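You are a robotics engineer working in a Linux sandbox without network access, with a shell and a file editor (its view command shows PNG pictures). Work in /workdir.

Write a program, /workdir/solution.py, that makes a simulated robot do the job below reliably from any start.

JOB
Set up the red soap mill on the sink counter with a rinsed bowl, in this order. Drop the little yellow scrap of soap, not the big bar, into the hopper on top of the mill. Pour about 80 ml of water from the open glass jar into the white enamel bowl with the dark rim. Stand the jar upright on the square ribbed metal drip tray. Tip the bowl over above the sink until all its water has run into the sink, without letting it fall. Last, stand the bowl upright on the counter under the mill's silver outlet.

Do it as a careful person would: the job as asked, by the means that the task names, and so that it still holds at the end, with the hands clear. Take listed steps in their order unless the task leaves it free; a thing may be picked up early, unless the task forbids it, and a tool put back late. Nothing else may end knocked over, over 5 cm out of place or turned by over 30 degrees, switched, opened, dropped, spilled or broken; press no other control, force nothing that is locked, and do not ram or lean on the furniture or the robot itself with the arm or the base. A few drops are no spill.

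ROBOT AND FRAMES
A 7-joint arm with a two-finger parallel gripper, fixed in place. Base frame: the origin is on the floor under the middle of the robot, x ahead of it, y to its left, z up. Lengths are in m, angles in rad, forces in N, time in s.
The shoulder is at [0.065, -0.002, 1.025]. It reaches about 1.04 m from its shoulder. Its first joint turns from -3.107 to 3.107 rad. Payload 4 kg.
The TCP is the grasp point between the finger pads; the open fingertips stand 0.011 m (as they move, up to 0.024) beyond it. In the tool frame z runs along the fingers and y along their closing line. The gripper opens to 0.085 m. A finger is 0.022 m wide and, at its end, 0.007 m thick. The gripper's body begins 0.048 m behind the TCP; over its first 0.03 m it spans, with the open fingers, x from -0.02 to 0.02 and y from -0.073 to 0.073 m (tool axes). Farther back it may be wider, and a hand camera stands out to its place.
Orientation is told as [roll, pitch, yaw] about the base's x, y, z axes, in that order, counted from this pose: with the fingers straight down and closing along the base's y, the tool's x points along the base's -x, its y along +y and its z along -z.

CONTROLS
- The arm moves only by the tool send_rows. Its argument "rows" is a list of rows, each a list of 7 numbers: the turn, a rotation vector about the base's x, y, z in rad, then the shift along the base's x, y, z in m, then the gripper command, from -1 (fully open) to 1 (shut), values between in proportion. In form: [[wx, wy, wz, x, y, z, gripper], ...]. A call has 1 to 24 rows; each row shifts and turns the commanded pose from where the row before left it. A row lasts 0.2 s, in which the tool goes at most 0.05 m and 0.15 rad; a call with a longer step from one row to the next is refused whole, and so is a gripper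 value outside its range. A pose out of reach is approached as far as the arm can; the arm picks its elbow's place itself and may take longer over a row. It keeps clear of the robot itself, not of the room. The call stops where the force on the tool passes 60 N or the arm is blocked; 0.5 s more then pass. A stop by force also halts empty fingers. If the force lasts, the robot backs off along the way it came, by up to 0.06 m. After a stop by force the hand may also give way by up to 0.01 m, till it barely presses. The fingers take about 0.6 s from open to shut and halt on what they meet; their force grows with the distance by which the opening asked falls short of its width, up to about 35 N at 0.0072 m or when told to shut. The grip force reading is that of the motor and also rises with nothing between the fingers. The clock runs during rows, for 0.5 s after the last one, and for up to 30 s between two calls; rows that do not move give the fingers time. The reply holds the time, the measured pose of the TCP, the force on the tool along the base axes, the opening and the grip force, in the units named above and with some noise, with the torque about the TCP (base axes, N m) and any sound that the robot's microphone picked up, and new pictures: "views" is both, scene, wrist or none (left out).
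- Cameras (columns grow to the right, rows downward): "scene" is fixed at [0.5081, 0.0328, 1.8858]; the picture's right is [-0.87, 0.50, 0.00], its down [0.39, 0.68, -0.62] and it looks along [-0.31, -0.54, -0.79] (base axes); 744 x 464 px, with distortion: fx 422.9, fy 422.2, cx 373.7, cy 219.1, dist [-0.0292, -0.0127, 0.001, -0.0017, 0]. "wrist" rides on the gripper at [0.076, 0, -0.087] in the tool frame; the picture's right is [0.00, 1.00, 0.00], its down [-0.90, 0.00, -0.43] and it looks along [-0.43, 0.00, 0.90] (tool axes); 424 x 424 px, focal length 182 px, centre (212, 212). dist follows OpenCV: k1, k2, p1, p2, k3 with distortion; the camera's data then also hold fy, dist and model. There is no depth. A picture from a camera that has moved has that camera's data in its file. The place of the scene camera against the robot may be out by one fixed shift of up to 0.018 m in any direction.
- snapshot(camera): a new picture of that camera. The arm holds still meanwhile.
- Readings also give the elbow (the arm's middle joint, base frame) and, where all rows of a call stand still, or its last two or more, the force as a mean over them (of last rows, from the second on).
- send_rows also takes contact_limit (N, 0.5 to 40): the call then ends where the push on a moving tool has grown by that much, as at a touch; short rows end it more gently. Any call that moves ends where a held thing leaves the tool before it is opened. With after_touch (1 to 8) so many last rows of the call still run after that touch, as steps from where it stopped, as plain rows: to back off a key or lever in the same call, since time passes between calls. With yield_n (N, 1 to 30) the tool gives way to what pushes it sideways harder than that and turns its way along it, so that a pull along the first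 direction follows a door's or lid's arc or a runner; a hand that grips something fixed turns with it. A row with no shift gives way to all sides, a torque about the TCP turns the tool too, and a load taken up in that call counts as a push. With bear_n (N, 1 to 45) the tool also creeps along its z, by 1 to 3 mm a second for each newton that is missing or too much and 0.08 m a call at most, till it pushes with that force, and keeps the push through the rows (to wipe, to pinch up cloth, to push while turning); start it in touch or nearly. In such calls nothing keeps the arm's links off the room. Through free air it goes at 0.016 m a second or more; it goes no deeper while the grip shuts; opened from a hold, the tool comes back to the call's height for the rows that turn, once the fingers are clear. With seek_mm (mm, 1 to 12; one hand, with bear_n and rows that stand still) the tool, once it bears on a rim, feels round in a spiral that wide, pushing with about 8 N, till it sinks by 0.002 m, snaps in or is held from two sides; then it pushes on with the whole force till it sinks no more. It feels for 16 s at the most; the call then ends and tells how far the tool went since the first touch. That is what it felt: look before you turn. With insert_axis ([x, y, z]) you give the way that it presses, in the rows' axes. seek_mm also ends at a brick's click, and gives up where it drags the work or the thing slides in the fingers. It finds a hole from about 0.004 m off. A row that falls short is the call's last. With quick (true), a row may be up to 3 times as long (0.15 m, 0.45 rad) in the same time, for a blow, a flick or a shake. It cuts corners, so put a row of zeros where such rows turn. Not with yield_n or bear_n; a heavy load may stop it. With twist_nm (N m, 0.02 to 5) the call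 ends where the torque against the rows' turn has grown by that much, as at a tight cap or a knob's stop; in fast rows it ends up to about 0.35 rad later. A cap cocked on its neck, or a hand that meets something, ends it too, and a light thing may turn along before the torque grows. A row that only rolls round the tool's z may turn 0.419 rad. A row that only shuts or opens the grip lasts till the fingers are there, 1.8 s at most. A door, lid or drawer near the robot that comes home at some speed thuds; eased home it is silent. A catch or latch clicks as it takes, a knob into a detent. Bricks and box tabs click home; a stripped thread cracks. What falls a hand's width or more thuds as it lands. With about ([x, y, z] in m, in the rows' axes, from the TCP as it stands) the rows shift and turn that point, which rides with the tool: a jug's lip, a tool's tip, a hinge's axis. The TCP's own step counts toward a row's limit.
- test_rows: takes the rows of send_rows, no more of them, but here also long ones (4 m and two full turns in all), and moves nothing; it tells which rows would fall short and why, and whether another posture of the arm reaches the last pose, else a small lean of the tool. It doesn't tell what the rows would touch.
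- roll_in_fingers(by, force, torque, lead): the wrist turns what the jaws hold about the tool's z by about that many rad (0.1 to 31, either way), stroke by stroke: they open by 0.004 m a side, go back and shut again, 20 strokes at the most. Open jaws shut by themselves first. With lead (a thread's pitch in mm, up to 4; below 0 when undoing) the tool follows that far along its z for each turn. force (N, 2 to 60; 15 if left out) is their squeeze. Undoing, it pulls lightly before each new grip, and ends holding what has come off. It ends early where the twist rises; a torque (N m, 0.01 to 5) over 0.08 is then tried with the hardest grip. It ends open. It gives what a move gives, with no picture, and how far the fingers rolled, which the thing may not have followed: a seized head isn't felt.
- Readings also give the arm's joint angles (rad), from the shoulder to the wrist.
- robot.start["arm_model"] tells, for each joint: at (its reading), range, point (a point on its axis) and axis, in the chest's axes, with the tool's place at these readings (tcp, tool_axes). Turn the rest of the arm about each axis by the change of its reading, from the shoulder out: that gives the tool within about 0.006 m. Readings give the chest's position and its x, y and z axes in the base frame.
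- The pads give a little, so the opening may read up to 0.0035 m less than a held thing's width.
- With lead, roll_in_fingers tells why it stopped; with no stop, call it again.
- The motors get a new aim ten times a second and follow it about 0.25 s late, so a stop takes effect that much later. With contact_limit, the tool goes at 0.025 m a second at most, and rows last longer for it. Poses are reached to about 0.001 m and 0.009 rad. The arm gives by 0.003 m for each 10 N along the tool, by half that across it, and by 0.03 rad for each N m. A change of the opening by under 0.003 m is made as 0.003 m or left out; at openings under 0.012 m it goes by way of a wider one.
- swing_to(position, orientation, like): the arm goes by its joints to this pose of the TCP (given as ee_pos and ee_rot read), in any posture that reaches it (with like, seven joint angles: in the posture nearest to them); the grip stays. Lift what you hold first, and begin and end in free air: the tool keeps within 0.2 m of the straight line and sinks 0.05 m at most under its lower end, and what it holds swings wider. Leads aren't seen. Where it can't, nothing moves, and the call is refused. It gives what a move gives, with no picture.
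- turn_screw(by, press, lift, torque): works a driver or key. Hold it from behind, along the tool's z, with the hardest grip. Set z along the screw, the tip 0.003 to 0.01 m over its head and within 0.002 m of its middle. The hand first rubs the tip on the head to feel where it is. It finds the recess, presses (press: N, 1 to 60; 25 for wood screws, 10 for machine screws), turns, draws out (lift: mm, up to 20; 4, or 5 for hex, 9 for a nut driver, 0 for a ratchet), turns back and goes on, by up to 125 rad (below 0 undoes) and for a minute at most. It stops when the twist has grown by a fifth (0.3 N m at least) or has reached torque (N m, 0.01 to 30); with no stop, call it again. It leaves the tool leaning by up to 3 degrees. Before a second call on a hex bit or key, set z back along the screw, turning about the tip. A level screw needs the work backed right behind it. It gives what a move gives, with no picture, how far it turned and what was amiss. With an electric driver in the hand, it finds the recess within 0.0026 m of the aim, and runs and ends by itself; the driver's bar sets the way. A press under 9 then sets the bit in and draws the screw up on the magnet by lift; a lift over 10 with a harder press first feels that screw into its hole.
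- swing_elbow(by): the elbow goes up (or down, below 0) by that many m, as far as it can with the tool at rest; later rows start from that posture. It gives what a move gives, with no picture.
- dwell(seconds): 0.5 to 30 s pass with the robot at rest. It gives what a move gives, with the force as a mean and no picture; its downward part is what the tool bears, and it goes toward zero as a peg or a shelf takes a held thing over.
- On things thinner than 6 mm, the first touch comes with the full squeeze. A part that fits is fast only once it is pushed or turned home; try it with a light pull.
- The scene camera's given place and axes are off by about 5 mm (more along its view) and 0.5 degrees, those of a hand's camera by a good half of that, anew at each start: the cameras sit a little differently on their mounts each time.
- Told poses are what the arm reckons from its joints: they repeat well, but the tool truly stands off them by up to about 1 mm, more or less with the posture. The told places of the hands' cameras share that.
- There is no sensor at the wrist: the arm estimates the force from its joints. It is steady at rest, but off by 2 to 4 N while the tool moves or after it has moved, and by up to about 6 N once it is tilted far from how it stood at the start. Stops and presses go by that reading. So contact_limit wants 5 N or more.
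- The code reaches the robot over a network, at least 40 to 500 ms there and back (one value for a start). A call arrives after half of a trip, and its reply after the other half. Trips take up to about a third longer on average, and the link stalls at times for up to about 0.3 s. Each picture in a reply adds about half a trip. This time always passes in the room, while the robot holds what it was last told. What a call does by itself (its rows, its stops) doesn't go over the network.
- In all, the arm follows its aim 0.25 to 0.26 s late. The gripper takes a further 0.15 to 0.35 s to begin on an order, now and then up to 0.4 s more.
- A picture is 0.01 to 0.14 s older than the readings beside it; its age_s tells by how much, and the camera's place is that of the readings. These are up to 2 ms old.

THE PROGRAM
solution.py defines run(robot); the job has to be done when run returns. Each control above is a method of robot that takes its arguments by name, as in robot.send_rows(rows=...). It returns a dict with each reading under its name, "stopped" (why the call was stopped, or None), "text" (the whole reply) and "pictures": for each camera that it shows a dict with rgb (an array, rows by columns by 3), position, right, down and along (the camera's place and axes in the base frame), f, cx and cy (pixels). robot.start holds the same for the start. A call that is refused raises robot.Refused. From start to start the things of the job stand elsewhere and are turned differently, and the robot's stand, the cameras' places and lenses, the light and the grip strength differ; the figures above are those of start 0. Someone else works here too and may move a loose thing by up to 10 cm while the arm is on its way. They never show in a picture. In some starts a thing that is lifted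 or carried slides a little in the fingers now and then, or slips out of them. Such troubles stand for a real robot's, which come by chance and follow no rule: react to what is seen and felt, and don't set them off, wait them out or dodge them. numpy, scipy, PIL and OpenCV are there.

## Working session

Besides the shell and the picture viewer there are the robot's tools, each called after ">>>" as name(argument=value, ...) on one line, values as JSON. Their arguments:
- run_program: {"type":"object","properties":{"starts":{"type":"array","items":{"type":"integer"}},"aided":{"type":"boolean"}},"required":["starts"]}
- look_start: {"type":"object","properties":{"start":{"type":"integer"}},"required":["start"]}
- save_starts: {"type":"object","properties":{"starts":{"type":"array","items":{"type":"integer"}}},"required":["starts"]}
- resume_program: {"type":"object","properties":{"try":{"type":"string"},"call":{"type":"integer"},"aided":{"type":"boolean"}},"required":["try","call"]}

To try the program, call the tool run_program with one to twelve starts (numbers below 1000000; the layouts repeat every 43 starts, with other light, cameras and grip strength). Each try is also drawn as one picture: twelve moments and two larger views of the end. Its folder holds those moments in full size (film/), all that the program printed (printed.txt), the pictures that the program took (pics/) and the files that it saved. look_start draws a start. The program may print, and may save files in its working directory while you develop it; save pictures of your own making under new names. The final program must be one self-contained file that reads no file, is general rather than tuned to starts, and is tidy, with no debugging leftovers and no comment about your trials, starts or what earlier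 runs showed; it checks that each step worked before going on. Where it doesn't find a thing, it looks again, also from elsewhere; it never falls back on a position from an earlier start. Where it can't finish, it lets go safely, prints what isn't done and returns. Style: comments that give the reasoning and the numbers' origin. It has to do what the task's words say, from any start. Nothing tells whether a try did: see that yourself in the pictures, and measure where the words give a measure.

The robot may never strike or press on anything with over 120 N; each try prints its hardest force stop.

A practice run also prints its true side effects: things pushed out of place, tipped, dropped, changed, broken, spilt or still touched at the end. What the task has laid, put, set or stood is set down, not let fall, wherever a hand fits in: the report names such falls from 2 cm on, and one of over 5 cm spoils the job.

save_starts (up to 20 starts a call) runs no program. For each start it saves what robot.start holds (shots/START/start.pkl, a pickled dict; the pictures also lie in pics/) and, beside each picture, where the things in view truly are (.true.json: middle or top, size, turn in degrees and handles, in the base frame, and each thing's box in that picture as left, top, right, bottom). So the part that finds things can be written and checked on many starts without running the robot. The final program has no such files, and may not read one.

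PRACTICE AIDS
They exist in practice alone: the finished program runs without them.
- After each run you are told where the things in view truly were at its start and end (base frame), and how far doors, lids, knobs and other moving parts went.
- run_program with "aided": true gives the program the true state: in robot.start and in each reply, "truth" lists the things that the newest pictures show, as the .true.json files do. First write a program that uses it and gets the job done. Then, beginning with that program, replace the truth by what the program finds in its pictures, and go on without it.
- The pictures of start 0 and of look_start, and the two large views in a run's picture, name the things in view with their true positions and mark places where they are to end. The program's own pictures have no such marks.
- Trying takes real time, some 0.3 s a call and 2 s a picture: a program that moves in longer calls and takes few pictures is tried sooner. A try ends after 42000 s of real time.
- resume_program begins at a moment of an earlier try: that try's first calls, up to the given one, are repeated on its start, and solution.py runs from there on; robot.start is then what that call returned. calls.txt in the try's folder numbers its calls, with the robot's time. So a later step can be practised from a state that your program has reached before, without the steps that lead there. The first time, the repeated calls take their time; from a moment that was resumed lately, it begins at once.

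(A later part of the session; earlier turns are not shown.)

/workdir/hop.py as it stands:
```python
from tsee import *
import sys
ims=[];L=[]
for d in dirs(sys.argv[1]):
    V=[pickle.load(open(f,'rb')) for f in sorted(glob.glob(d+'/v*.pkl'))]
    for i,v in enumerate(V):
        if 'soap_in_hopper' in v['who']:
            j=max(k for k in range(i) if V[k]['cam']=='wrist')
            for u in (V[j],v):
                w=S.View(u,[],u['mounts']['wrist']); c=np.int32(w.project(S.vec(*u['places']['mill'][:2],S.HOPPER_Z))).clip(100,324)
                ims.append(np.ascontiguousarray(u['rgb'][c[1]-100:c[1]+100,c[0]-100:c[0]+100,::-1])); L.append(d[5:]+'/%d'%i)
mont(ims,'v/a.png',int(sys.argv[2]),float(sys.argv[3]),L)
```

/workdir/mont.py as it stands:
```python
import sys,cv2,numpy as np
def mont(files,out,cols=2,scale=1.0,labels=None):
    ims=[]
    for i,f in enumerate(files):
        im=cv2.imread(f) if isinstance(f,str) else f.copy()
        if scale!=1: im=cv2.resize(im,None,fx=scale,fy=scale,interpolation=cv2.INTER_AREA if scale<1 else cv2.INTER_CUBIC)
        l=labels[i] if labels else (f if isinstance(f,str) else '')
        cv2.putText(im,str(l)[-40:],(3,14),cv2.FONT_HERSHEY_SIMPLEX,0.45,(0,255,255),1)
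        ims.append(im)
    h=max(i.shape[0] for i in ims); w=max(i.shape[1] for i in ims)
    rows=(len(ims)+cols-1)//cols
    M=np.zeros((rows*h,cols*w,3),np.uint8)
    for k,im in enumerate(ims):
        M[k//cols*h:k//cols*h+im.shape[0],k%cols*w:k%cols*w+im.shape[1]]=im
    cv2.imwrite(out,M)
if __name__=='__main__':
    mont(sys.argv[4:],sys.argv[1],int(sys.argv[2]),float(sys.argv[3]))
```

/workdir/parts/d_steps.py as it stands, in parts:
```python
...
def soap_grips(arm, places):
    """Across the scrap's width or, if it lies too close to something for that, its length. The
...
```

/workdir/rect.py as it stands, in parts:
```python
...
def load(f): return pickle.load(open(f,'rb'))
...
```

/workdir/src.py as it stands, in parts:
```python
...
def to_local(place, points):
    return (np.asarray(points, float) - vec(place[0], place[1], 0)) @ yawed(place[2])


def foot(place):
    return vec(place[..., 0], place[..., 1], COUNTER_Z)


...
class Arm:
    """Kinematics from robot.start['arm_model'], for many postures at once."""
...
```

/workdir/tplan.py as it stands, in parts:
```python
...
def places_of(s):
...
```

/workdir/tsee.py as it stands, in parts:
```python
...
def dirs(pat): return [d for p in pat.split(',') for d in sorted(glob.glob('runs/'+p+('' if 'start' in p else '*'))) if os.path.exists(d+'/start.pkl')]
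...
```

```bash
cd /workdir && export OMP_NUM_THREADS=1 OPENBLAS_NUM_THREADS=1; python3 hop.py 016 8 1.0; cat > ts1.py <<'E'
from tsee import *
import sys
for d in dirs(sys.argv[1]):
    L=pickle.load(open(d+'/log.pkl','rb')); st=pickle.load(open(d+'/start.pkl','rb')); arm=S.Arm(st); prev=st
    for c,name,who,kw,r in L:
        if name=='swing_to':
            e=np.abs(np.array(r['joint angles'])-kw['like']).max()
            if e>0.03: print(d[5:],c,who[-50:],'err %.2f'%e,'dt %.1f'%(r['t']-prev['t']),'\n   from',np.round(prev['joint angles'],2),'\n   like',np.round(kw['like'],2),'\n   got ',np.round(r['joint angles'],2), np.round(np.array(r['ee_pos'])-kw['position'],3), [l for l in r['text'].split('\n') if ':' not in l or len(l)>70][:3])
        prev=r
print(arm.low,arm.high)
E
python3 ts1.py 012,015,016
```

```text
012_start17 5 d_things>survey>look_down_at>swing>swing>swing_leg err 0.05 dt 8.2 
   from [-0.23  0.2  -0.01  1.08 -0.33  1.6   0.87] 
   like [ 0.53  0.63  0.98  0.86 -0.33  1.49 -0.49] 
   got  [ 0.52  0.62  0.93  0.86 -0.29  1.48 -0.52] [ 0.    -0.     0.001] []
012_start17 8 d_things>survey>look_down_at>swing>swing>swing_leg err 0.04 dt 8.3 
   from [ 0.52  0.62  0.93  0.86 -0.29  1.48 -0.52] 
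   like [ 0.28 -0.08  0.7   0.77 -0.49  1.82  0.26] 
   got  [ 0.32 -0.08  0.73  0.76 -0.48  1.82  0.26] [-0.    -0.     0.001] []
012_start17 29 drop_soap>swing>swing>swing_leg err 0.11 dt 3.4 
   from [-0.32  0.57  0.47  1.04 -0.52  0.7   1.99] 
   like [ 0.24  0.54  0.64  1.36 -1.1   0.02  1.52] 
   got  [ 0.22  0.54  0.61  1.36 -0.99  0.01  1.43] [-0.001  0.    -0.   ] []
012_start17 33 drop_soap>swing>swing>swing_leg err 0.03 dt 2.1 
   from [ 0.45  0.55  0.53  1.36 -1.3  -0.26  1.47] 
   like [ 0.79  0.52  0.82  1.68 -1.68 -0.66  1.06] 
   got  [ 0.77  0.51  0.79  1.68 -1.66 -0.68  1.05] [ 0. -0. -0.] []
012_start17 42 pour>take>pick>swing>swing>swing_leg err 0.04 dt 2.8 
   from [ 0.77  0.51  0.78  1.68 -1.66 -0.68  1.05] 
   like [ 1.09  0.5   0.67  1.58 -2.13 -1.19  1.24] 
   got  [ 1.06  0.5   0.63  1.58 -2.12 -1.21  1.23] [-0.     0.001  0.   ] []
012_start17 90 tip_bowl>take>pick>swing>swing>swing_leg err 0.08 dt 2.4 
   from [ 1.05  1.01  0.47  0.94 -2.32 -1.34  1.34] 
   like [ 1.25  0.56  0.78  1.16 -2.36 -1.18  1.27] 
   got  [ 1.22  0.54  0.7   1.16 -2.31 -1.2   1.24] [-0.001  0.     0.   ] []
012_start17 91 tip_bowl>take>pick>swing>swing>swing_leg err 0.04 dt 2.9 
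   from [ 1.22  0.54  0.7   1.16 -2.31 -1.2   1.24] 
   like [ 1.12  0.5   0.52  1.25 -1.61 -0.56  1.07] 
   got  [ 1.1   0.5   0.48  1.24 -1.6  -0.58  1.08] [ 0.     0.001 -0.   ] []
012_start17 92 tip_bowl>take>pick>swing>swing>swing_leg err 0.03 dt 2.8 
   from [ 1.1   0.5   0.48  1.24 -1.6  -0.58  1.08] 
   like [ 1.02  0.46  0.35  1.33 -0.92  0.08  0.9 ] 
   got  [ 1.02  0.46  0.35  1.33 -0.96  0.09  0.94] [ 0.    -0.     0.001] []
012_start7 2 d_things>survey>look_down_at>swing>swing>swing_leg err 0.04 dt 5.3 
   from [-0.07  0.07 -0.58  0.94  0.45  1.52  2.54] 
   like [-0.09  0.36  0.    0.86 -0.38  1.72  1.04] 
   got  [-0.1   0.36 -0.04  0.86 -0.36  1.72  1.03] [-0. -0. -0.] []
012_start7 4 d_things>survey>look_down_at>swing>swing>swing_leg err 0.04 dt 7.3 
   from [-0.1   0.36 -0.04  0.86 -0.36  1.72  1.03] 
   like [ 0.54  0.66  0.93  0.76 -0.45  1.51  0.01] 
   got  [ 0.52  0.65  0.89  0.76 -0.42  1.5  -0.  ] [-0.  0.  0.] []
012_start7 79 tip_bowl>take>pick>swing>swing>swing_leg err 0.03 dt 3.2 
   from [-0.48  0.95 -1.21  1.81 -0.6  -0.51  1.37] 
   like [-0.32  0.49 -0.75  1.91 -0.34 -0.12  0.8 ] 
   got  [-0.31  0.49 -0.74  1.91 -0.31 -0.13  0.77] [-0.  0.  0.] []
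012_start7 80 tip_bowl>take>pick>swing>swing>swing_leg err 0.03 dt 2.5 
   from [-0.31  0.49 -0.74  1.91 -0.31 -0.13  0.77] 
   like [-0.15  0.04 -0.28  2.   -0.08  0.27  0.23] 
   got  [-0.12  0.04 -0.25  2.   -0.09  0.27  0.24] [-0.     0.     0.001] []
012_start8 2 d_things>survey>look_down_at>swing>swing>swing_leg err 0.03 dt 3.0 
   from [-1.3   0.44 -1.14  1.25  0.17  1.59  1.81] 
   like [-1.38  0.3  -0.4   0.92 -0.21  1.43  1.1 ] 
   got  [-1.36  0.29 -0.37  0.92 -0.23  1.43  1.1 ] [-0.  0.  0.] []
012_start8 10 drop_soap>take>pick>swing>swing>swing_leg err 0.03 dt 3.4 
   from [-0.98  0.68  0.9   0.72 -0.34  1.54 -0.5 ] 
   like [-1.6   0.49  0.25  0.63 -0.07  1.53 -1.22] 
   got  [-1.59  0.49  0.28  0.63 -0.09  1.53 -1.21] [ 0.  0. -0.] []
012_start8 11 drop_soap>take>pick>swing>swing>swing_leg err 0.03 dt 1.7 
   from [-1.59  0.49  0.28  0.63 -0.09  1.53 -1.21] 
   like [-1.8   0.8   0.    0.77 -0.25  1.66 -1.23] 
   got  [-1.78  0.79  0.03  0.78 -0.27  1.66 -1.22] [ 0. -0.  0.] []
012_start8 35 pour>take>pick>swing>swing>swing_leg err 0.03 dt 2.8 
   from [-0.75  0.58  0.59  0.66 -0.31  1.06 -0.71] 
   like [-0.63  0.57  0.44  0.97 -0.78  0.4  -0.38] 
   got  [-0.64  0.56  0.43  0.97 -0.75  0.4  -0.41] [-0.  0.  0.] []
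012_start8 36 pour>take>pick>swing>swing>swing_leg err 0.04 dt 2.8 
   from [-0.64  0.56  0.43  0.97 -0.75  0.4  -0.41] 
   like [-0.52  0.56  0.3   1.28 -1.25 -0.25 -0.05] 
   got  [-0.5   0.56  0.34  1.28 -1.24 -0.24 -0.09] [-0.  0. -0.] []
012_start8 97 tip_bowl>take>pick>swing>swing>swing_leg err 0.05 dt 2.7 
   from [-0.59  0.31  0.18  1.57 -0.38  0.22  0.31] 
   like [-0.85  0.15  0.    1.81  0.22  0.76  0.25] 
   got  [-0.81  0.14  0.05  1.82  0.21  0.76  0.26] [-0.  0. -0.] []
015_start105 1 d_things>survey>look_down_at>swing>swing>swing_leg err 0.07 dt 7.2 
   from [ 0.03 -0.   -0.06  1.59  0.    1.55  3.06] 
   like [-0.01 -0.01  0.12  1.48 -0.18  1.87  2.62] 
   got  [-0.08 -0.01  0.05  1.48 -0.18  1.87  2.62] [-0. -0. -0.] []
015_start105 2 d_things>survey>look_down_at>swing>swing>swing_leg err 0.04 dt 3.5 
   from [-0.08 -0.01  0.05  1.48 -0.18  1.87  2.62] 
   like [-0.4   0.11  0.03  1.26 -0.23  1.71  1.66] 
   got  [-0.37  0.11  0.07  1.26 -0.24  1.71  1.66] [ 0.001 -0.    -0.   ] []
015_start105 3 d_things>survey>look_down_at>swing>swing>swing_leg err 0.04 dt 3.5 
   from [-0.37  0.11  0.07  1.26 -0.24  1.71  1.66] 
   like [-0.72  0.23  0.    1.05 -0.27  1.54  0.69] 
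   got  [-0.69  0.23  0.04  1.05 -0.29  1.54  0.7 ] [0.    0.001 0.   ] []
015_start105 5 d_things>survey>look_down_at>swing>swing>swing_leg err 0.08 dt 5.9 
   from [-0.69  0.23  0.04  1.05 -0.29  1.54  0.7 ] 
   like [-0.15  0.03  0.55  1.03 -0.05  1.47  0.06] 
   got  [-0.23  0.04  0.47  1.02 -0.05  1.48  0.07] [ 0.    -0.001  0.   ] []
015_start105 6 d_things>survey>look_down_at>swing>swing>swing_leg err 0.05 dt 2.7 
   from [-0.23  0.04  0.47  1.02 -0.05  1.48  0.07] 
   like [-0.18  0.68  0.92  0.74 -0.31  1.55 -0.58] 
   got  [-0.19  0.67  0.87  0.74 -0.28  1.55 -0.6 ] [0. 0. 0.] []
015_start105 10 drop_soap>take>pick>swing>swing>swing_leg err 0.05 dt 2.8 
   from [-0.19  0.67  0.87  0.74 -0.28  1.55 -0.6 ] 
   like [-0.63  0.13  0.25  1.26  0.26  1.   -0.68] 
   got  [-0.59  0.13  0.3   1.26  0.24  1.   -0.66] [ 0.     0.001 -0.   ] []
015_start105 21 drop_soap>take>pick>swing>swing>swing_leg err 0.05 dt 4.0 
   from [-0.75  0.36  0.05  1.53  0.14  1.02 -0.58] 
   like [-0.61  0.32  0.    1.98  1.21  0.51 -1.71] 
   got  [-0.57  0.32  0.05  1.98  1.19  0.5  -1.69] [ 0.  0. -0.] []
015_start105 33 drop_soap>swing>swing>swing_leg err 0.03 dt 3.1 
   from [-0.58  0.32  0.04  1.98  1.19  0.5  -1.69] 
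   like [-0.64  0.03  0.26  1.8   1.21  0.74 -1.62] 
   got  [-0.67  0.03  0.23  1.8   1.21  0.74 -1.62] [ 0.001  0.    -0.001] []
015_start105 34 drop_soap>swing>swing>swing_leg err 0.03 dt 2.9 
   from [-0.67  0.03  0.23  1.8   1.21  0.74 -1.62] 
   like [-0.35  0.54  0.    1.48  1.56  1.18 -1.99] 
   got  [-0.33  0.54  0.03  1.48  1.55  1.16 -1.98] [-0.001 -0.001  0.   ] []
015_start105 46 pour>take>pick>swing>swing>swing_leg err 0.03 dt 2.2 
   from [-1.45  0.5   0.17  0.92  1.85 -0.6  -1.34] 
   like [-1.41  0.57  0.08  1.39  1.91 -1.08 -0.97] 
   got  [-1.39  0.57  0.12  1.39  1.89 -1.09 -0.96] [0.001 0.    0.   ] []
015_start105 90 tip_bowl>take>pick>swing>swing>swing_leg err 0.09 dt 3.5 
   from [-1.    0.65 -0.12  1.82  1.44 -1.07 -0.68] 
   like [-0.54  0.06  0.17  1.9   1.54 -0.25 -0.08] 
   got  [-0.62  0.06  0.08  1.9   1.52 -0.25 -0.06] [-0.  0.  0.] []
015_start105 91 tip_bowl>take>pick>swing>swing>swing_leg err 0.17 dt 2.5 
   from [-0.62  0.06  0.08  1.9   1.52 -0.25 -0.06] 
   like [-0.25  0.05  0.04  1.92  0.94  0.28 -0.07] 
   got  [-0.42  0.05 -0.13  1.92  0.96  0.29 -0.09] [-0. -0.  0.] []
015_start105 92 tip_bowl>take>pick>swing>swing>swing_leg err 0.05 dt 2.7 
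   from [-0.42  0.05 -0.13  1.92  0.96  0.29 -0.09] 
   like [ 0.12  0.03  0.    1.95  0.36  0.82 -0.09] 
   got  [ 0.07  0.03 -0.05  1.95  0.35  0.82 -0.09] [-0.001  0.     0.   ] []
015_start106 3 d_things>survey>look_down_at>swing>swing>swing_leg err 0.03 dt 3.6 
   from [-0.08  0.2  -0.45  0.97  0.17  1.53  1.48] 
   like [ 0.05  0.27  0.    0.99 -0.25  1.54  0.61] 
   got  [ 0.03  0.27 -0.03  1.   -0.24  1.53  0.61] [ 0.001  0.    -0.001] []
015_start106 23 drop_soap>swing>swing>swing_leg err 0.04 dt 3.7 
   from [-0.02  0.94  0.48  0.53 -0.18  1.56 -0.91] 
   like [ 0.11  0.74  0.75  0.55 -0.02  1.67 -0.76] 
   got  [ 0.1   0.74  0.7   0.55  0.01  1.67 -0.77] [ 0.     0.    -0.001] []
015_start106 34 pour>take>pick>swing>swing>swing_leg err 0.04 dt 3.7 
   from [ 1.01  0.51  0.31  0.79  0.72  0.87 -1.15] 
   like [ 1.01  0.59  0.23  0.93  0.05  0.27 -0.63] 
   got  [ 1.    0.59  0.21  0.92  0.1   0.28 -0.66] [-0. -0. -0.] []
015_start106 81 tip_bowl>take>pick>swing>swing>swing_leg err 0.04 dt 3.5 
   from [ 0.36  0.56 -0.16  1.93 -0.41 -0.65  0.35] 
   like [ 0.52  0.39 -0.08  1.83  0.04  0.21 -0.16] 
   got  [ 0.53  0.38 -0.07  1.83 -0.    0.2  -0.12] [ 0.    -0.001  0.   ] []
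015_start107 2 d_things>survey>look_down_at>swing>swing>swing_leg err 0.04 dt 2.8 
   from [-0.25  0.26  0.71  0.88 -0.18  1.65 -1.23] 
   like [-1.07  0.3   0.    0.95  0.26  1.56 -0.64] 
   got  [-1.04  0.3   0.04  0.95  0.24  1.56 -0.63] [0.    0.    0.001] []
015_start107 4 d_things>survey>look_down_at>swing>swing>swing_leg err 0.05 dt 5.1 
   from [-1.04  0.3   0.04  0.95  0.24  1.56 -0.63] 
   like [-1.37  0.72 -0.    0.5   0.27  1.6  -0.68] 
   got  [-1.35  0.72  0.05  0.51  0.24  1.59 -0.66] [-0.001 -0.001 -0.001] []
015_start107 8 drop_soap>take>pick>swing>swing>swing_leg err 0.04 dt 2.4 
   from [-1.35  0.72  0.05  0.51  0.24  1.59 -0.66] 
   like [-1.67  0.45  0.02  0.89  0.22  1.83 -1.03] 
   got  [-1.65  0.44  0.06  0.9   0.2   1.82 -1.02] [-0. -0.  0.] []
015_start107 22 drop_soap>swing>swing>swing_leg err 0.04 dt 2.5 
   from [-0.68  0.24  0.52  1.09 -0.1   1.36 -1.46] 
   like [-1.09  0.67  0.59  0.81  0.32  1.16 -0.94] 
   got  [-1.07  0.68  0.63  0.82  0.29  1.15 -0.92] [-0.    -0.     0.001] []
015_start107 32 pour>take>pick>swing>swing>swing_leg err 0.04 dt 2.8 
   from [-0.85  0.42  0.28  1.46 -0.06  0.45 -0.17] 
   like [-0.64  0.16 -0.09  2.09 -0.41 -0.25  0.6 ] 
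   got  [-0.62  0.16 -0.06  2.09 -0.38 -0.24  0.57] [-0.     0.001  0.   ] []
015_start107 34 pour>take>pick>swing>swing>swing_leg err 0.06 dt 1.9 
   from [-0.74  0.3  -0.    2.14 -0.76 -0.61  0.52] 
   like [-0.9   0.45  0.    2.18 -1.16 -0.99  0.5 ] 
   got  [-0.86  0.44  0.06  2.18 -1.15 -0.96  0.48] [-0.001 -0.     0.   ] []
015_start107 80 tip_bowl>take>pick>swing>swing>swing_leg err 0.05 dt 2.3 
   from [-0.69  1.03  0.03  0.88 -1.83 -1.3   1.28] 
   like [-0.75  0.83  0.02  1.08 -1.33 -0.78  1.06] 
   got  [-0.72  0.83  0.07  1.09 -1.36 -0.76  1.05] [-0.     0.001  0.   ] []
015_start107 83 tip_bowl>take>pick>swing>swing>swing_leg err 0.03 dt 2.2 
   from [-0.88  0.44 -0.    1.5  -0.33  0.25  0.59] 
   like [-0.93  0.24  0.    1.7   0.17  0.77  0.37] 
   got  [-0.91  0.24  0.03  1.7   0.15  0.77  0.38] [-0.001 -0.     0.   ] []
015_start108 4 d_things>survey>look_down_at>swing>swing>swing_leg err 0.04 dt 6.6 
   from [ 0.05  0.15  0.    1.14 -0.35  1.61  0.94] 
   like [ 0.49  0.36  0.54  1.07 -0.29  1.56  0.1 ] 
   got  [ 0.48  0.36  0.5   1.07 -0.26  1.55  0.09] [-0.     0.001  0.   ] []
015_start108 5 d_things>survey>look_down_at>swing>swing>swing_leg err 0.04 dt 3.4 
   from [ 0.48  0.36  0.5   1.07 -0.26  1.55  0.09] 
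   like [ 0.93  0.57  1.07  1.   -0.22  1.51 -0.75] 
   got  [ 0.92  0.56  1.02  0.99 -0.19  1.5  -0.77] [0.    0.001 0.   ] []
015_start108 9 drop_soap>take>pick>swing>swing>swing_leg err 0.11 dt 3.7 
   from [ 0.92  0.56  1.02  0.99 -0.19  1.5  -0.76] 
   like [ 0.73 -0.06  0.    2.04  0.26  1.04 -1.15] 
   got  [ 0.84 -0.06  0.1   2.04  0.27  1.03 -1.16] [-0.001  0.    -0.   ] []
015_start108 35 pour>take>pick>swing>swing>swing_leg err 0.03 dt 2.4 
   from [ 0.97  0.62  0.6   1.18  1.16  1.21 -1.43] 
   like [ 0.46  0.72 -0.    0.91  0.77  1.3  -1.37] 
   got  [ 0.47  0.72  0.03  0.91  0.75  1.29 -1.37] [ 0.     0.    -0.001] []
015_start108 65 pour>take>pick>swing>swing>swing_leg err 0.04 dt 3.3 
   from [ 0.92  0.56  0.    1.33  0.05  0.64 -1.14] 
   like [ 0.95  0.67 -0.    1.29 -0.66 -0.17 -0.46] 
   got  [ 0.95  0.68 -0.    1.29 -0.61 -0.17 -0.5 ] [ 0.    -0.    -0.001] []
015_start108 110 tip_bowl>take>pick>swing>swing>swing_leg err 0.04 dt 3.4 
   from [ 0.6   0.44 -0.1   2.15 -0.61 -0.79  0.36] 
   like [ 0.44  0.42 -0.63  1.94 -1.45 -1.07 -0.36] 
   got  [ 0.47  0.42 -0.59  1.94 -1.46 -1.05 -0.36] [ 0.     0.001 -0.   ] []
015_start108 111 tip_bowl>take>pick>swing>swing>swing_leg err 0.04 dt 3.4 
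   from [ 0.47  0.42 -0.59  1.94 -1.46 -1.05 -0.36] 
   like [ 0.29  0.4  -1.15  1.73 -2.29 -1.34 -1.07] 
   got  [ 0.3   0.38 -1.11  1.73 -2.31 -1.32 -1.05] [-0.  0.  0.] []
015_start110 7 d_things>survey>look_down_at>swing>swing>swing_leg err 0.04 dt 3.4 
   from [-0.41  0.47  0.45  0.88 -0.31  1.6   0.18] 
   like [-0.04  0.64  0.97  0.84 -0.28  1.53 -0.63] 
   got  [-0.05  0.62  0.92  0.84 -0.25  1.52 -0.65] [ 0.     0.001 -0.   ] []
015_start110 14 ake>pick>survey>look_down_at>swing>swing>swing_leg err 0.06 dt 5.5 
   from [ 0.08  0.43  0.9   1.54 -0.34  1.34 -1.3 ] 
   like [-0.26  0.08  0.22  1.34  0.28  1.73 -0.65] 
   got  [-0.2   0.08  0.28  1.34  0.28  1.72 -0.65] [ 0. -0. -0.] []
015_start110 15 ake>pick>survey>look_down_at>swing>swing>swing_leg err 0.04 dt 1.9 
   from [-0.2   0.08  0.28  1.34  0.28  1.72 -0.65] 
   like [-0.23  0.12  0.    1.19  0.18  1.46 -0.45] 
   got  [-0.2   0.12  0.04  1.18  0.18  1.46 -0.45] [ 0.001  0.    -0.   ] []
015_start110 42 pour>take>pick>swing>swing>swing_leg err 0.05 dt 2.6 
   from [-0.09  0.46  0.59  1.05 -0.22  0.75 -0.55] 
   like [ 0.01  0.36  0.57  1.22 -0.66  0.19 -0.18] 
   got  [-0.    0.35  0.54  1.22 -0.61  0.19 -0.22] [ 0.  0. -0.] []
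015_start110 44 pour>take>pick>swing>swing>swing_leg err 0.04 dt 2.6 
   from [ 0.11  0.24  0.52  1.4  -1.1  -0.38  0.19] 
   like [ 0.21  0.13  0.49  1.58 -1.52 -0.95  0.54] 
   got  [ 0.25  0.13  0.53  1.58 -1.53 -0.94  0.55] [ 0. -0.  0.] []
015_start110 92 tip_bowl>take>pick>swing>swing>swing_leg err 0.08 dt 2.3 
   from [ 0.24  0.18 -0.16  1.75 -0.9  -0.37  0.27] 
   like [ 0.23 -0.11 -0.22  1.88 -0.5   0.06 -0.09] 
   got  [ 0.17 -0.11 -0.28  1.88 -0.58  0.06 -0.01] [-0.  0.  0.] []
015_start110 94 tip_bowl>take>pick>swing>swing>swing_leg err 0.10 dt 3.0 
   from [ 0.21 -0.4  -0.29  2.01 -0.1   0.47 -0.45] 
   like [ 0.42  0.04  0.    1.94  0.5   1.08 -0.76] 
   got  [ 0.32  0.04 -0.09  1.93  0.5   1.08 -0.76] [-0. -0. -0.] []
015_start111 1 d_things>survey>look_down_at>swing>swing>swing_leg err 0.06 dt 6.7 
   from [ 0.18  0.4   0.61  1.63 -0.24  1.19 -2.66] 
   like [-0.51  0.06 -0.02  1.38 -0.28  1.52 -1.83] 
   got  [-0.46  0.06  0.04  1.38 -0.29  1.52 -1.82] [-0.  0.  0.] []
015_start111 2 d_things>survey>look_down_at>swing>swing>swing_leg err 0.09 dt 2.7 
   from [-0.46  0.06  0.04  1.38 -0.29  1.52 -1.82] 
   like [-0.83  0.2   0.02  1.14 -0.04  1.53 -1.17] 
   got  [-0.76  0.2   0.11  1.14 -0.06  1.54 -1.16] [-0. -0.  0.] []
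< truncated lines 237-407 >
... 0.44  0.91 -0.38] 
   got  [-0.89 -0.   -0.22  1.98  0.45  0.91 -0.39] [0. 0. 0.] []
016_start117 87 tip_bowl>take>pick>swing>swing>swing_leg err 0.22 dt 1.5 
   from [-0.86 -0.09 -0.24  1.87  0.38  1.1  -0.33] 
   like [-0.66 -0.01  0.    1.98  0.44  0.92 -0.39] 
   got  [-0.87 -0.   -0.21  1.98  0.44  0.91 -0.38] [ 0. -0. -0.] []
016_start117 93 tip_bowl>take>pick>swing>swing>swing_leg err 0.20 dt 1.4 
   from [-0.84 -0.09 -0.23  1.87  0.39  1.1  -0.34] 
   like [-0.66 -0.01  0.    1.98  0.44  0.92 -0.39] 
   got  [-0.86 -0.   -0.19  1.98  0.44  0.92 -0.38] [-0.    -0.001 -0.   ] []
016_start118 2 d_things>survey>look_down_at>swing>swing>swing_leg err 0.08 dt 3.2 
   from [ 0.92 -0.27  0.54  1.4   0.12  1.71  1.71] 
   like [ 0.01  0.12  0.    1.18 -0.36  1.61  0.98] 
   got  [ 0.08  0.12  0.08  1.18 -0.37  1.62  0.99] [-0.    -0.    -0.001] []
016_start118 4 d_things>survey>look_down_at>swing>swing>swing_leg err 0.08 dt 8.2 
   from [ 0.08  0.12  0.08  1.18 -0.37  1.62  0.99] 
   like [ 0.72  0.49  1.11  0.78 -0.61  1.77 -0.22] 
   got  [ 0.7   0.48  1.03  0.78 -0.56  1.76 -0.24] [ 0.  0. -0.] []
016_start118 5 d_things>survey>look_down_at>swing>swing>swing_leg err 0.04 dt 2.5 
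   from [ 0.7   0.48  1.03  0.78 -0.56  1.76 -0.24] 
   like [ 0.94  0.57  1.06  0.99 -0.22  1.51 -0.76] 
   got  [ 0.92  0.56  1.02  0.99 -0.19  1.5  -0.77] [ 0. -0.  0.] []
016_start118 25 drop_soap>swing>swing>swing_leg err 0.04 dt 3.2 
   from [ 0.64  0.58 -0.4   1.12  0.19  1.73 -1.16] 
   like [ 0.08  0.35 -0.39  0.89  0.21  1.73 -0.4 ] 
   got  [ 0.09  0.35 -0.35  0.88  0.19  1.73 -0.39] [ 0.    -0.     0.001] []
016_start118 27 drop_soap>swing>swing>swing_leg err 0.04 dt 2.4 
   from [-0.49  0.12 -0.38  0.65  0.23  1.74  0.36] 
   like [-0.48  0.54 -0.68  0.86 -0.02  1.45  0.74] 
   got  [-0.46  0.53 -0.63  0.86 -0.04  1.45  0.75] [0.001 0.001 0.   ] []
016_start118 38 pour>take>pick>swing>swing>swing_leg err 0.07 dt 2.5 
   from [ 0.12  0.48 -0.74  1.14 -0.7   0.39  0.61] 
   like [ 0.42  0.45 -0.78  1.29 -1.06 -0.13  0.54] 
   got  [ 0.44  0.44 -0.75  1.29 -1.01 -0.12  0.48] [ 0.  0. -0.] []
016_start118 39 pour>take>pick>swing>swing>swing_leg err 0.04 dt 2.5 
   from [ 0.44  0.44 -0.75  1.29 -1.01 -0.12  0.48] 
   like [ 0.72  0.43 -0.83  1.43 -1.4  -0.66  0.47] 
   got  [ 0.74  0.42 -0.79  1.43 -1.41 -0.64  0.48] [-0.  0. -0.] []
016_start118 98 tip_bowl>take>pick>swing>swing>swing_leg err 0.05 dt 5.0 
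   from [ 0.56  0.46 -0.12  2.14 -0.58 -0.79  0.35] 
   like [ 0.34  0.    0.1   1.9  -0.13  0.49 -0.62] 
   got  [ 0.4   0.    0.15  1.9  -0.13  0.49 -0.62] [ 0.    -0.     0.001] []
016_start119 1 d_things>survey>look_down_at>swing>swing>swing_leg err 0.05 dt 9.0 
   from [-0.18  0.35 -0.55  1.22  0.18  1.62  2.81] 
   like [-0.65  0.38 -0.27  1.   -0.05  1.63  1.75] 
   got  [-0.62  0.38 -0.22  1.   -0.07  1.63  1.77] [-0.    -0.001 -0.   ] []
016_start119 2 d_things>survey>look_down_at>swing>swing>swing_leg err 0.05 dt 4.2 
   from [-0.62  0.38 -0.22  1.   -0.07  1.63  1.77] 
   like [-1.11  0.41  0.    0.78 -0.28  1.63  0.7 ] 
   got  [-1.09  0.42  0.05  0.77 -0.31  1.64  0.71] [-0. -0. -0.] []
016_start119 4 d_things>survey>look_down_at>swing>swing>swing_leg err 0.03 dt 7.7 
   from [-1.09  0.42  0.05  0.77 -0.31  1.64  0.71] 
   like [-0.54  0.6   0.51  1.01 -0.03  1.28 -0.26] 
   got  [-0.55  0.6   0.48  1.01 -0.    1.27 -0.28] [ 0. -0. -0.] []
016_start119 21 drop_soap>take>pick>swing>swing>swing_leg err 0.05 dt 3.5 
   from [-0.2   0.75  0.66  1.56  0.8   0.49 -1.65] 
   like [-0.68  0.66  0.27  1.56  1.29 -0.25 -1.35] 
   got  [-0.71  0.66  0.22  1.56  1.29 -0.23 -1.33] [-0.     0.     0.001] []
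016_start119 23 drop_soap>take>pick>swing>swing>swing_leg err 0.03 dt 1.6 
   from [-1.16  0.57 -0.09  1.58  1.76 -1.01 -1.03] 
   like [-1.43  0.65  0.    1.6   1.9  -0.94 -1.11] 
   got  [-1.41  0.65  0.03  1.6   1.88 -0.96 -1.1 ] [-0.001 -0.001 -0.001] []
016_start119 38 drop_soap>swing>swing>swing_leg err 0.12 dt 3.6 
   from [-1.44  0.2   0.31  2.22  1.91 -0.37 -1.54] 
   like [-1.4   0.1   0.17  1.82  1.64 -0.   -1.33] 
   got  [-1.28  0.1   0.29  1.82  1.72 -0.02 -1.42] [0.001 0.    0.   ] []
016_start119 49 pour>take>pick>swing>swing>swing_leg err 0.04 dt 2.8 
   from [-0.83  0.62  0.02  1.    0.87  0.84 -1.1 ] 
   like [-1.12  0.59  0.14  1.21  1.1   0.51 -1.13] 
   got  [-1.14  0.59  0.1   1.21  1.13  0.52 -1.15] [-0. -0.  0.] []
016_start119 52 pour>take>pick>swing>swing>swing_leg err 0.04 dt 1.9 
   from [-1.67  0.53  0.4   1.64  1.55 -0.15 -1.2 ] 
   like [-1.97  0.5   0.51  1.86  1.8  -0.47 -1.24] 
   got  [-1.94  0.51  0.55  1.86  1.78 -0.5  -1.23] [-0.     0.     0.001] []
016_start119 54 pour>take>pick>swing>swing>swing_leg err 0.03 dt 2.3 
   from [-1.83  0.68  0.3   1.57  1.77 -0.93 -1.13] 
   like [-1.75  0.86  0.    1.28  1.8  -1.34 -1.05] 
   got  [-1.74  0.86  0.03  1.28  1.78 -1.35 -1.04] [-0.    -0.     0.001] []
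016_start119 98 tip_bowl>take>pick>swing>swing>swing_leg err 0.05 dt 3.4 
   from [-1.25  0.7  -0.15  1.61  1.6  -0.98 -0.89] 
   like [-1.02  0.32 -0.08  1.82  0.82 -0.13 -0.13] 
   got  [-1.01  0.32 -0.06  1.82  0.87 -0.14 -0.18] [-0.  0. -0.] []
016_start119 99 tip_bowl>take>pick>swing>swing>swing_leg err 0.08 dt 3.4 
   from [-1.01  0.32 -0.06  1.82  0.87 -0.14 -0.18] 
   like [-0.78 -0.05  0.    2.03  0.04  0.71  0.64] 
   got  [-0.86 -0.05 -0.07  2.03  0.04  0.71  0.64] [-0. -0. -0.] []
016_start120 3 d_things>survey>look_down_at>swing>swing>swing_leg err 0.03 dt 2.4 
   from [-0.48  0.33  0.5   0.94 -0.31  1.52 -1.18] 
   like [-1.11  0.26  0.    1.01  0.24  1.53 -0.61] 
   got  [-1.08  0.25  0.03  1.02  0.24  1.53 -0.6 ] [-0. -0. -0.] []
016_start120 40 pour>take>pick>swing>swing>swing_leg err 0.04 dt 4.3 
   from [-1.84  0.65 -0.02  0.67 -0.48  1.32  0.78] 
   like [-2.25  0.75 -0.02  0.85  0.12  0.65  0.29] 
   got  [-2.24  0.75  0.02  0.85  0.08  0.65  0.31] [-0.     0.    -0.001] []
016_start120 41 pour>take>pick>swing>swing>swing_leg err 0.17 dt 2.7 
   from [-2.24  0.75  0.02  0.85  0.08  0.65  0.31] 
   like [-2.67  0.85 -0.02  1.04  0.71 -0.03 -0.2 ] 
   got  [-2.67  0.85 -0.03  1.04  0.56 -0.02 -0.04] [ 0.     0.    -0.001] []
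016_start120 88 tip_bowl>take>pick>swing>swing>swing_leg err 0.07 dt 3.0 
   from [-1.66  0.62 -0.14  1.9   1.05 -0.82 -0.52] 
   like [-1.29  0.3  -0.07  1.94  0.62 -0.04 -0.09] 
   got  [-1.25  0.3  -0.03  1.95  0.68 -0.05 -0.16] [ 0.  0. -0.] []
016_start120 89 tip_bowl>take>pick>swing>swing>swing_leg err 0.11 dt 3.0 
   from [-1.25  0.3  -0.03  1.95  0.68 -0.05 -0.16] 
   like [-0.91 -0.02  0.    1.99  0.18  0.74  0.34] 
   got  [-1.02 -0.02 -0.11  1.99  0.18  0.74  0.34] [ 0.     0.001 -0.   ] []
016_start121 2 d_things>survey>look_down_at>swing>swing>swing_leg err 0.11 dt 3.1 
   from [ 1.11 -0.3   0.56  1.47  0.12  1.64  1.55] 
   like [ 0.26 -0.    0.    1.32 -0.29  1.53  0.76] 
   got  [ 0.37 -0.01  0.11  1.32 -0.29  1.53  0.76] [ 0.    -0.    -0.001] []
016_start121 4 d_things>survey>look_down_at>swing>swing>swing_leg err 0.05 dt 6.5 
   from [ 0.37 -0.01  0.11  1.32 -0.29  1.53  0.76] 
   like [ 0.8   0.26  0.63  1.21 -0.22  1.53 -0.08] 
   got  [ 0.76  0.26  0.58  1.21 -0.21  1.53 -0.09] [0. 0. 0.] []
016_start121 5 d_things>survey>look_down_at>swing>swing>swing_leg err 0.05 dt 3.2 
   from [ 0.76  0.26  0.58  1.21 -0.21  1.53 -0.09] 
   like [ 1.23  0.53  1.15  1.1  -0.15  1.53 -0.92] 
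   got  [ 1.21  0.52  1.09  1.09 -0.12  1.53 -0.94] [0. 0. 0.] []
016_start121 9 drop_soap>take>pick>swing>swing>swing_leg err 0.03 dt 1.9 
   from [ 1.21  0.52  1.09  1.09 -0.12  1.53 -0.94] 
   like [ 1.    0.33  0.97  1.24 -0.1   1.83 -1.22] 
   got  [ 0.99  0.32  0.94  1.24 -0.09  1.83 -1.24] [-0.001  0.     0.   ] []
016_start121 10 drop_soap>take>pick>swing>swing>swing_leg err 0.07 dt 2.8 
   from [ 0.99  0.32  0.94  1.24 -0.09  1.83 -1.24] 
   like [ 0.91  0.31  1.33  1.99 -0.81  1.37 -0.96] 
   got  [ 0.86  0.28  1.26  1.99 -0.79  1.34 -0.99] [ 0.    -0.001 -0.   ] []
016_start121 33 pour>take>pick>swing>swing>swing_leg err 0.03 dt 2.6 
   from [ 0.28  0.38 -0.1   0.7  -0.3   1.1  -0.75] 
   like [ 0.56  0.39 -0.07  1.09 -0.67  0.49 -0.44] 
   got  [ 0.55  0.39 -0.1   1.09 -0.64  0.48 -0.47] [ 0.  0. -0.] []
016_start121 34 pour>take>pick>swing>swing>swing_leg err 0.05 dt 2.5 
   from [ 0.55  0.39 -0.1   1.09 -0.64  0.48 -0.47] 
   like [ 0.84  0.39 -0.05  1.48 -1.04 -0.11 -0.14] 
   got  [ 0.83  0.39 -0.06  1.49 -0.99 -0.12 -0.18] [0. 0. 0.] []
016_start121 36 pour>take>pick>swing>swing>swing_leg err 0.03 dt 2.6 
   from [ 1.12  0.39 -0.01  1.88 -1.41 -0.71  0.17] 
   like [ 1.39  0.4   0.    2.27 -1.79 -1.33  0.48] 
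   got  [ 1.36  0.4  -0.03  2.27 -1.78 -1.34  0.48] [-0. -0. -0.] []
016_start121 81 tip_bowl>take>pick>swing>swing>swing_leg err 0.06 dt 1.8 
   from [ 0.83  0.43 -0.28  2.01 -0.8  -0.49  0.74] 
   like [ 0.56  0.42 -0.66  1.89 -0.6  -0.11  1.04] 
   got  [ 0.58  0.41 -0.63  1.88 -0.54 -0.1   0.98] [-0. -0.  0.] []
016_start122 1 d_things>survey>look_down_at>swing>swing>swing_leg err 0.07 dt 7.4 
   from [ 0.02  0.31  0.38  1.24 -0.11  1.62 -2.81] 
   like [ 0.07 -0.    0.22  0.94  0.02  1.57 -2.48] 
   got  [ 0.13 -0.01  0.28  0.94  0.02  1.57 -2.48] [ 0.    -0.001  0.001] []
016_start122 6 d_things>survey>look_down_at>swing>swing>swing_leg err 0.04 dt 5.9 
   from [-0.37  0.23  0.02  1.05  0.34  1.63 -0.95] 
   like [-0.76  0.55 -0.    0.81  0.25  1.44 -0.62] 
   got  [-0.75  0.55  0.04  0.81  0.22  1.43 -0.61] [ 0.    -0.    -0.001] []
016_start122 11 drop_soap>take>pick>swing>swing>swing_leg err 0.05 dt 2.9 
   from [-1.19  0.43  0.13  0.82 -0.08  1.07 -1.04] 
   like [-1.45  0.82 -0.    0.86 -0.52  1.36 -1.73] 
   got  [-1.43  0.81  0.05  0.86 -0.56  1.37 -1.71] [ 0.    -0.     0.001] []
016_start122 36 pour>take>pick>swing>swing>swing_leg err 0.04 dt 2.5 
   from [-0.42  0.27 -0.04  1.21 -0.61  0.24 -0.1 ] 
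   like [-0.23  0.13 -0.07  1.4  -1.19 -0.25  0.27] 
   got  [-0.19  0.12 -0.02  1.4  -1.21 -0.25  0.29] [ 0.  0. -0.] []
016_start122 93 tip_bowl>take>pick>swing>swing>swing_leg err 0.12 dt 3.4 
   from [-0.87  0.53 -0.23  2.14  0.14 -0.78  0.05] 
   like [-0.68  0.24 -0.12  2.08  0.26  0.03 -0.07] 
   got  [-0.67  0.24 -0.11  2.08  0.14  0.03  0.05] [-0.  0.  0.] []
016_start122 94 tip_bowl>take>pick>swing>swing>swing_leg err 0.06 dt 3.3 
   from [-0.67  0.24 -0.11  2.08  0.14  0.03  0.05] 
   like [-0.49 -0.05  0.    2.02  0.39  0.85 -0.18] 
   got  [-0.56 -0.04 -0.06  2.02  0.38  0.85 -0.18] [-0.     0.     0.001] []
016_start123 3 recover>survey>look_down_at>swing>swing>swing_leg err 0.04 dt 4.9 
   from [-1.94 -0.45 -1.27  1.57 -0.44  1.7  -2.5 ] 
   like [-2.4  -0.34 -1.02  1.66 -0.43  1.75 -2.25] 
   got  [-2.36 -0.32 -1.01  1.66 -0.41  1.73 -2.28] [-0.    -0.001  0.   ] []
016_start123 4 recover>survey>look_down_at>swing>swing>swing_leg err 0.11 dt 1.7 
   from [-2.36 -0.32 -1.01  1.66 -0.41  1.73 -2.28] 
   like [-2.86 -0.23 -0.76  1.76 -0.42  1.79 -2.01] 
   got  [-2.75 -0.21 -0.7   1.76 -0.41  1.77 -2.05] [-0.001 -0.    -0.   ] []
016_start123 5 recover>survey>look_down_at>swing>swing>swing_leg err 0.05 dt 3.1 
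   from [-2.75 -0.21 -0.7   1.76 -0.41  1.77 -2.05] 
   like [-1.89  0.12 -0.67  1.1  -0.35  1.84 -1.82] 
   got  [-1.85  0.12 -0.62  1.1  -0.36  1.84 -1.82] [ 0.001 -0.    -0.   ] []
016_start123 13 d_things>survey>look_down_at>swing>swing>swing_leg err 0.06 dt 2.9 
   from [-0.3   0.3   0.01  0.95  0.27  1.57 -0.69] 
   like [-0.58  0.72 -0.    0.5   0.3   1.62 -0.75] 
   got  [-0.57  0.72  0.06  0.51  0.26  1.61 -0.74] [ 0. -0. -0.] []
016_start123 40 pour>take>pick>swing>swing>swing_leg err 0.04 dt 3.0 
   from [-0.48  0.73  0.52  0.55  0.13  1.4  -0.77] 
   like [-0.57  0.44  0.41  0.85 -0.15  0.75 -0.33] 
   got  [-0.6   0.44  0.37  0.84 -0.12  0.75 -0.35] [-0.    -0.     0.001] []
016_start123 41 pour>take>pick>swing>swing>swing_leg err 0.05 dt 2.7 
   from [-0.6   0.44  0.37  0.84 -0.12  0.75 -0.35] 
   like [-0.66  0.14  0.3   1.15 -0.44  0.1   0.1 ] 
   got  [-0.69  0.14  0.26  1.15 -0.38  0.1   0.05] [-0.  0.  0.] []
016_start123 88 tip_bowl>take>pick>swing>swing>swing_leg err 0.03 dt 3.3 
   from [ 0.12  0.61 -0.17  1.63 -1.24 -0.98  0.69] 
   like [-0.12  0.39 -0.08  1.71 -0.57 -0.12  0.62] 
   got  [-0.12  0.39 -0.09  1.71 -0.61 -0.13  0.65] [ 0. -0.  0.] []
016_start123 89 tip_bowl>take>pick>swing>swing>swing_leg err 0.05 dt 4.0 
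   from [-0.12  0.39 -0.09  1.71 -0.61 -0.13  0.65] 
   like [-0.37  0.16  0.    1.8   0.09  0.74  0.54] 
   got  [-0.32  0.16  0.05  1.8   0.08  0.74  0.55] [ 0.  0. -0.] []
016_start125 2 d_things>survey>look_down_at>swing>swing>swing_leg err 0.07 dt 1.6 
   from [ 0.08  0.1   0.27  1.02 -0.04  1.37 -2.62] 
   like [ 0.19 -0.12  0.27  0.84  0.01  1.11 -2.39] 
   got  [ 0.11 -0.11  0.22  0.84 -0.03  1.11 -2.37] [ 0.  0. -0.] []
016_start125 3 d_things>survey>look_down_at>swing>swing>swing_leg err 0.07 dt 3.3 
   from [ 0.11 -0.11  0.22  0.84 -0.03  1.11 -2.37] 
   like [ 0.07  0.04  0.11  0.96  0.12  1.32 -1.53] 
   got  [ 0.14  0.04  0.18  0.96  0.13  1.32 -1.53] [ 0.     0.    -0.001] []
016_start125 24 drop_soap>swing>swing>swing_leg err 0.05 dt 3.0 
   from [-0.09  0.23 -0.01  1.68  0.    1.23 -0.15] 
   like [-0.28  0.15  0.14  1.31  0.11  1.35 -0.36] 
   got  [-0.24  0.14  0.19  1.31  0.1   1.35 -0.35] [ 0. -0.  0.] []
016_start125 25 drop_soap>swing>swing>swing_leg err 0.05 dt 3.0 
   from [-0.24  0.14  0.19  1.31  0.1   1.35 -0.35] 
   like [-0.19  0.68  0.54  0.54  0.1   1.7  -0.97] 
   got  [-0.2   0.67  0.49  0.55  0.14  1.69 -0.98] [ 0.    -0.001  0.   ] []
016_start125 34 pour>take>pick>swing>swing>swing_leg err 0.04 dt 3.8 
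   from [-0.18  0.67  0.54  0.56  0.11  1.68 -0.98] 
   like [ 0.19  0.44  0.49  1.22 -0.54  0.87 -0.23] 
   got  [ 0.17  0.44  0.45  1.22 -0.51  0.86 -0.25] [-0.     0.     0.001] []
016_start125 35 pour>take>pick>swing>swing>swing_leg err 0.03 dt 2.1 
   from [ 0.17  0.44  0.45  1.22 -0.51  0.86 -0.25] 
   like [ 0.38  0.32  0.46  1.54 -0.87  0.46  0.15] 
   got  [ 0.36  0.32  0.43  1.54 -0.84  0.45  0.12] [-0.  0.  0.] []
016_start125 36 pour>take>pick>swing>swing>swing_leg err 0.13 dt 2.0 
   from [ 0.36  0.32  0.43  1.54 -0.84  0.45  0.12] 
   like [ 0.56  0.21  0.44  1.87 -1.2   0.06  0.52] 
   got  [ 0.46  0.2   0.31  1.87 -1.14  0.03  0.48] [ 0.    -0.001  0.001] []
016_start125 83 tip_bowl>take>pick>swing>swing>swing_leg err 0.05 dt 3.1 
   from [ 0.41  0.7  -0.15  1.37 -1.34 -0.73  1.04] 
   like [-0.05  0.35 -0.08  1.67 -0.79  0.01  1.13] 
   got  [-0.04  0.35 -0.05  1.67 -0.83  0.02  1.17] [ 0.    -0.     0.001] []
016_start125 84 tip_bowl>take>pick>swing>swing>swing_leg err 0.14 dt 3.1 
   from [-0.04  0.35 -0.05  1.67 -0.83  0.02  1.17] 
   like [-0.52  0.    0.    1.97 -0.23  0.75  1.23] 
   got  [-0.38 -0.    0.14  1.98 -0.24  0.75  1.24] [-0.001 -0.001  0.   ] []
[-3.0543 -2.1991 -3.0543  0.0349 -3.0543 -2.042  -3.0543] [3.0543 2.1991 3.0543 2.5307 3.0543 2.042  3.0543]
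```

View /workdir/v/a.png

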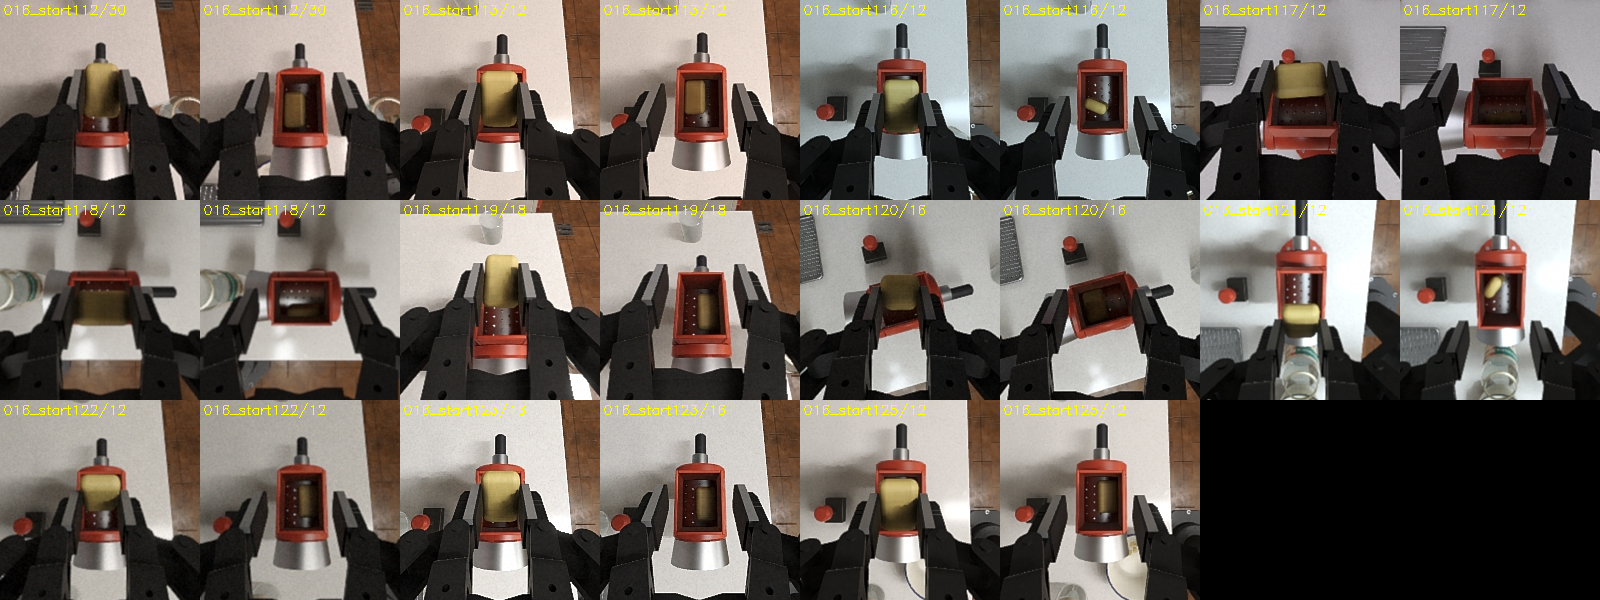

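```bash
cd /workdir && export OMP_NUM_THREADS=1 OPENBLAS_NUM_THREADS=1 && sed -i 's/if e>0.03/if e>0.2/' ts1.py && python3 ts1.py 016_start112 | cut -c1-150; cat > t114.py <<'E'
from tsee import *
from tplan import places_of
d='runs/016_start114'; V=[pickle.load(open(f,'rb')) for f in sorted(glob.glob(d+'/v*.pkl'))]; arm=S.Arm(pickle.load(open(d+'/start.pkl','rb')))
T=places_of(28); P=V[-1]['places']
for k in P: print(k,S.to_local(T['mill'],S.foot(P[k]))[:2].round(4),S.to_local(T['mill'],S.foot(T[k]))[:2].round(4),np.degrees([P[k][2]-T['mill'][2],T[k][2]-T['mill'][2]]).round(1),V[-1]['errors'].get(k))
w=S.soap_grips(arm,T); print(len(w),w.opening,np.degrees(w.pitch),np.degrees(w.skew),w.cost)
mont([np.ascontiguousarray(v['rgb'][...,::-1]) for v in V[:2]],'v/a.png',2,1.2)
E
python3 t114.py
```

```text
016_start112 33 d_things>survey>look_down_at>swing>swing>swing_leg err 0.45 dt 3.0 
   from [-1.96  0.04 -0.68  1.89 -1.91  0.57  1.39] 
   like [-1.16  0.01 -0.37  1.92 -2.03 -0.16  1.27] 
   got  [-1.6   0.02 -0.82  1.91 -2.   -0.18  1.25] [0.    0.    0.001] []
[-3.0543 -2.1991 -3.0543  0.0349 -3.0543 -2.042  -3.0543] [3.0543 2.1991 3.0543 2.5307 3.0543 2.042  3.0543]
mill [-0. -0.] [0. 0.] [0. 0.] None
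room [-0.72 -0.15] [-0.72 -0.15] [0. 0.] None
jar [-0.19  0.05] [-0.19  0.05] [-0.1 -2. ] 0.0017222625000000002
tray [-0.24  0.27] [-0.24  0.27] [ -1.9 270. ] 0.005720505657890627
pusher [-0.03  0.14] [-0.03  0.14] [0.1 0. ] 0.004237411598437502Traceback (most recent call last):
  File "/workdir/t114.py", line 5, in <module>
    for k in P: print(k,S.to_local(T['mill'],S.foot(P[k]))[:2].round(4),S.to_local(T['mill'],S.foot(T[k]))[:2].round(4),np.degrees([P[k][2]-T['mill'][2],T[k][2]-T['mill'][2]]).round(1),V[-1]['errors'].get(k))
                                                                                                    ~^^^
KeyError: 'soap'
```

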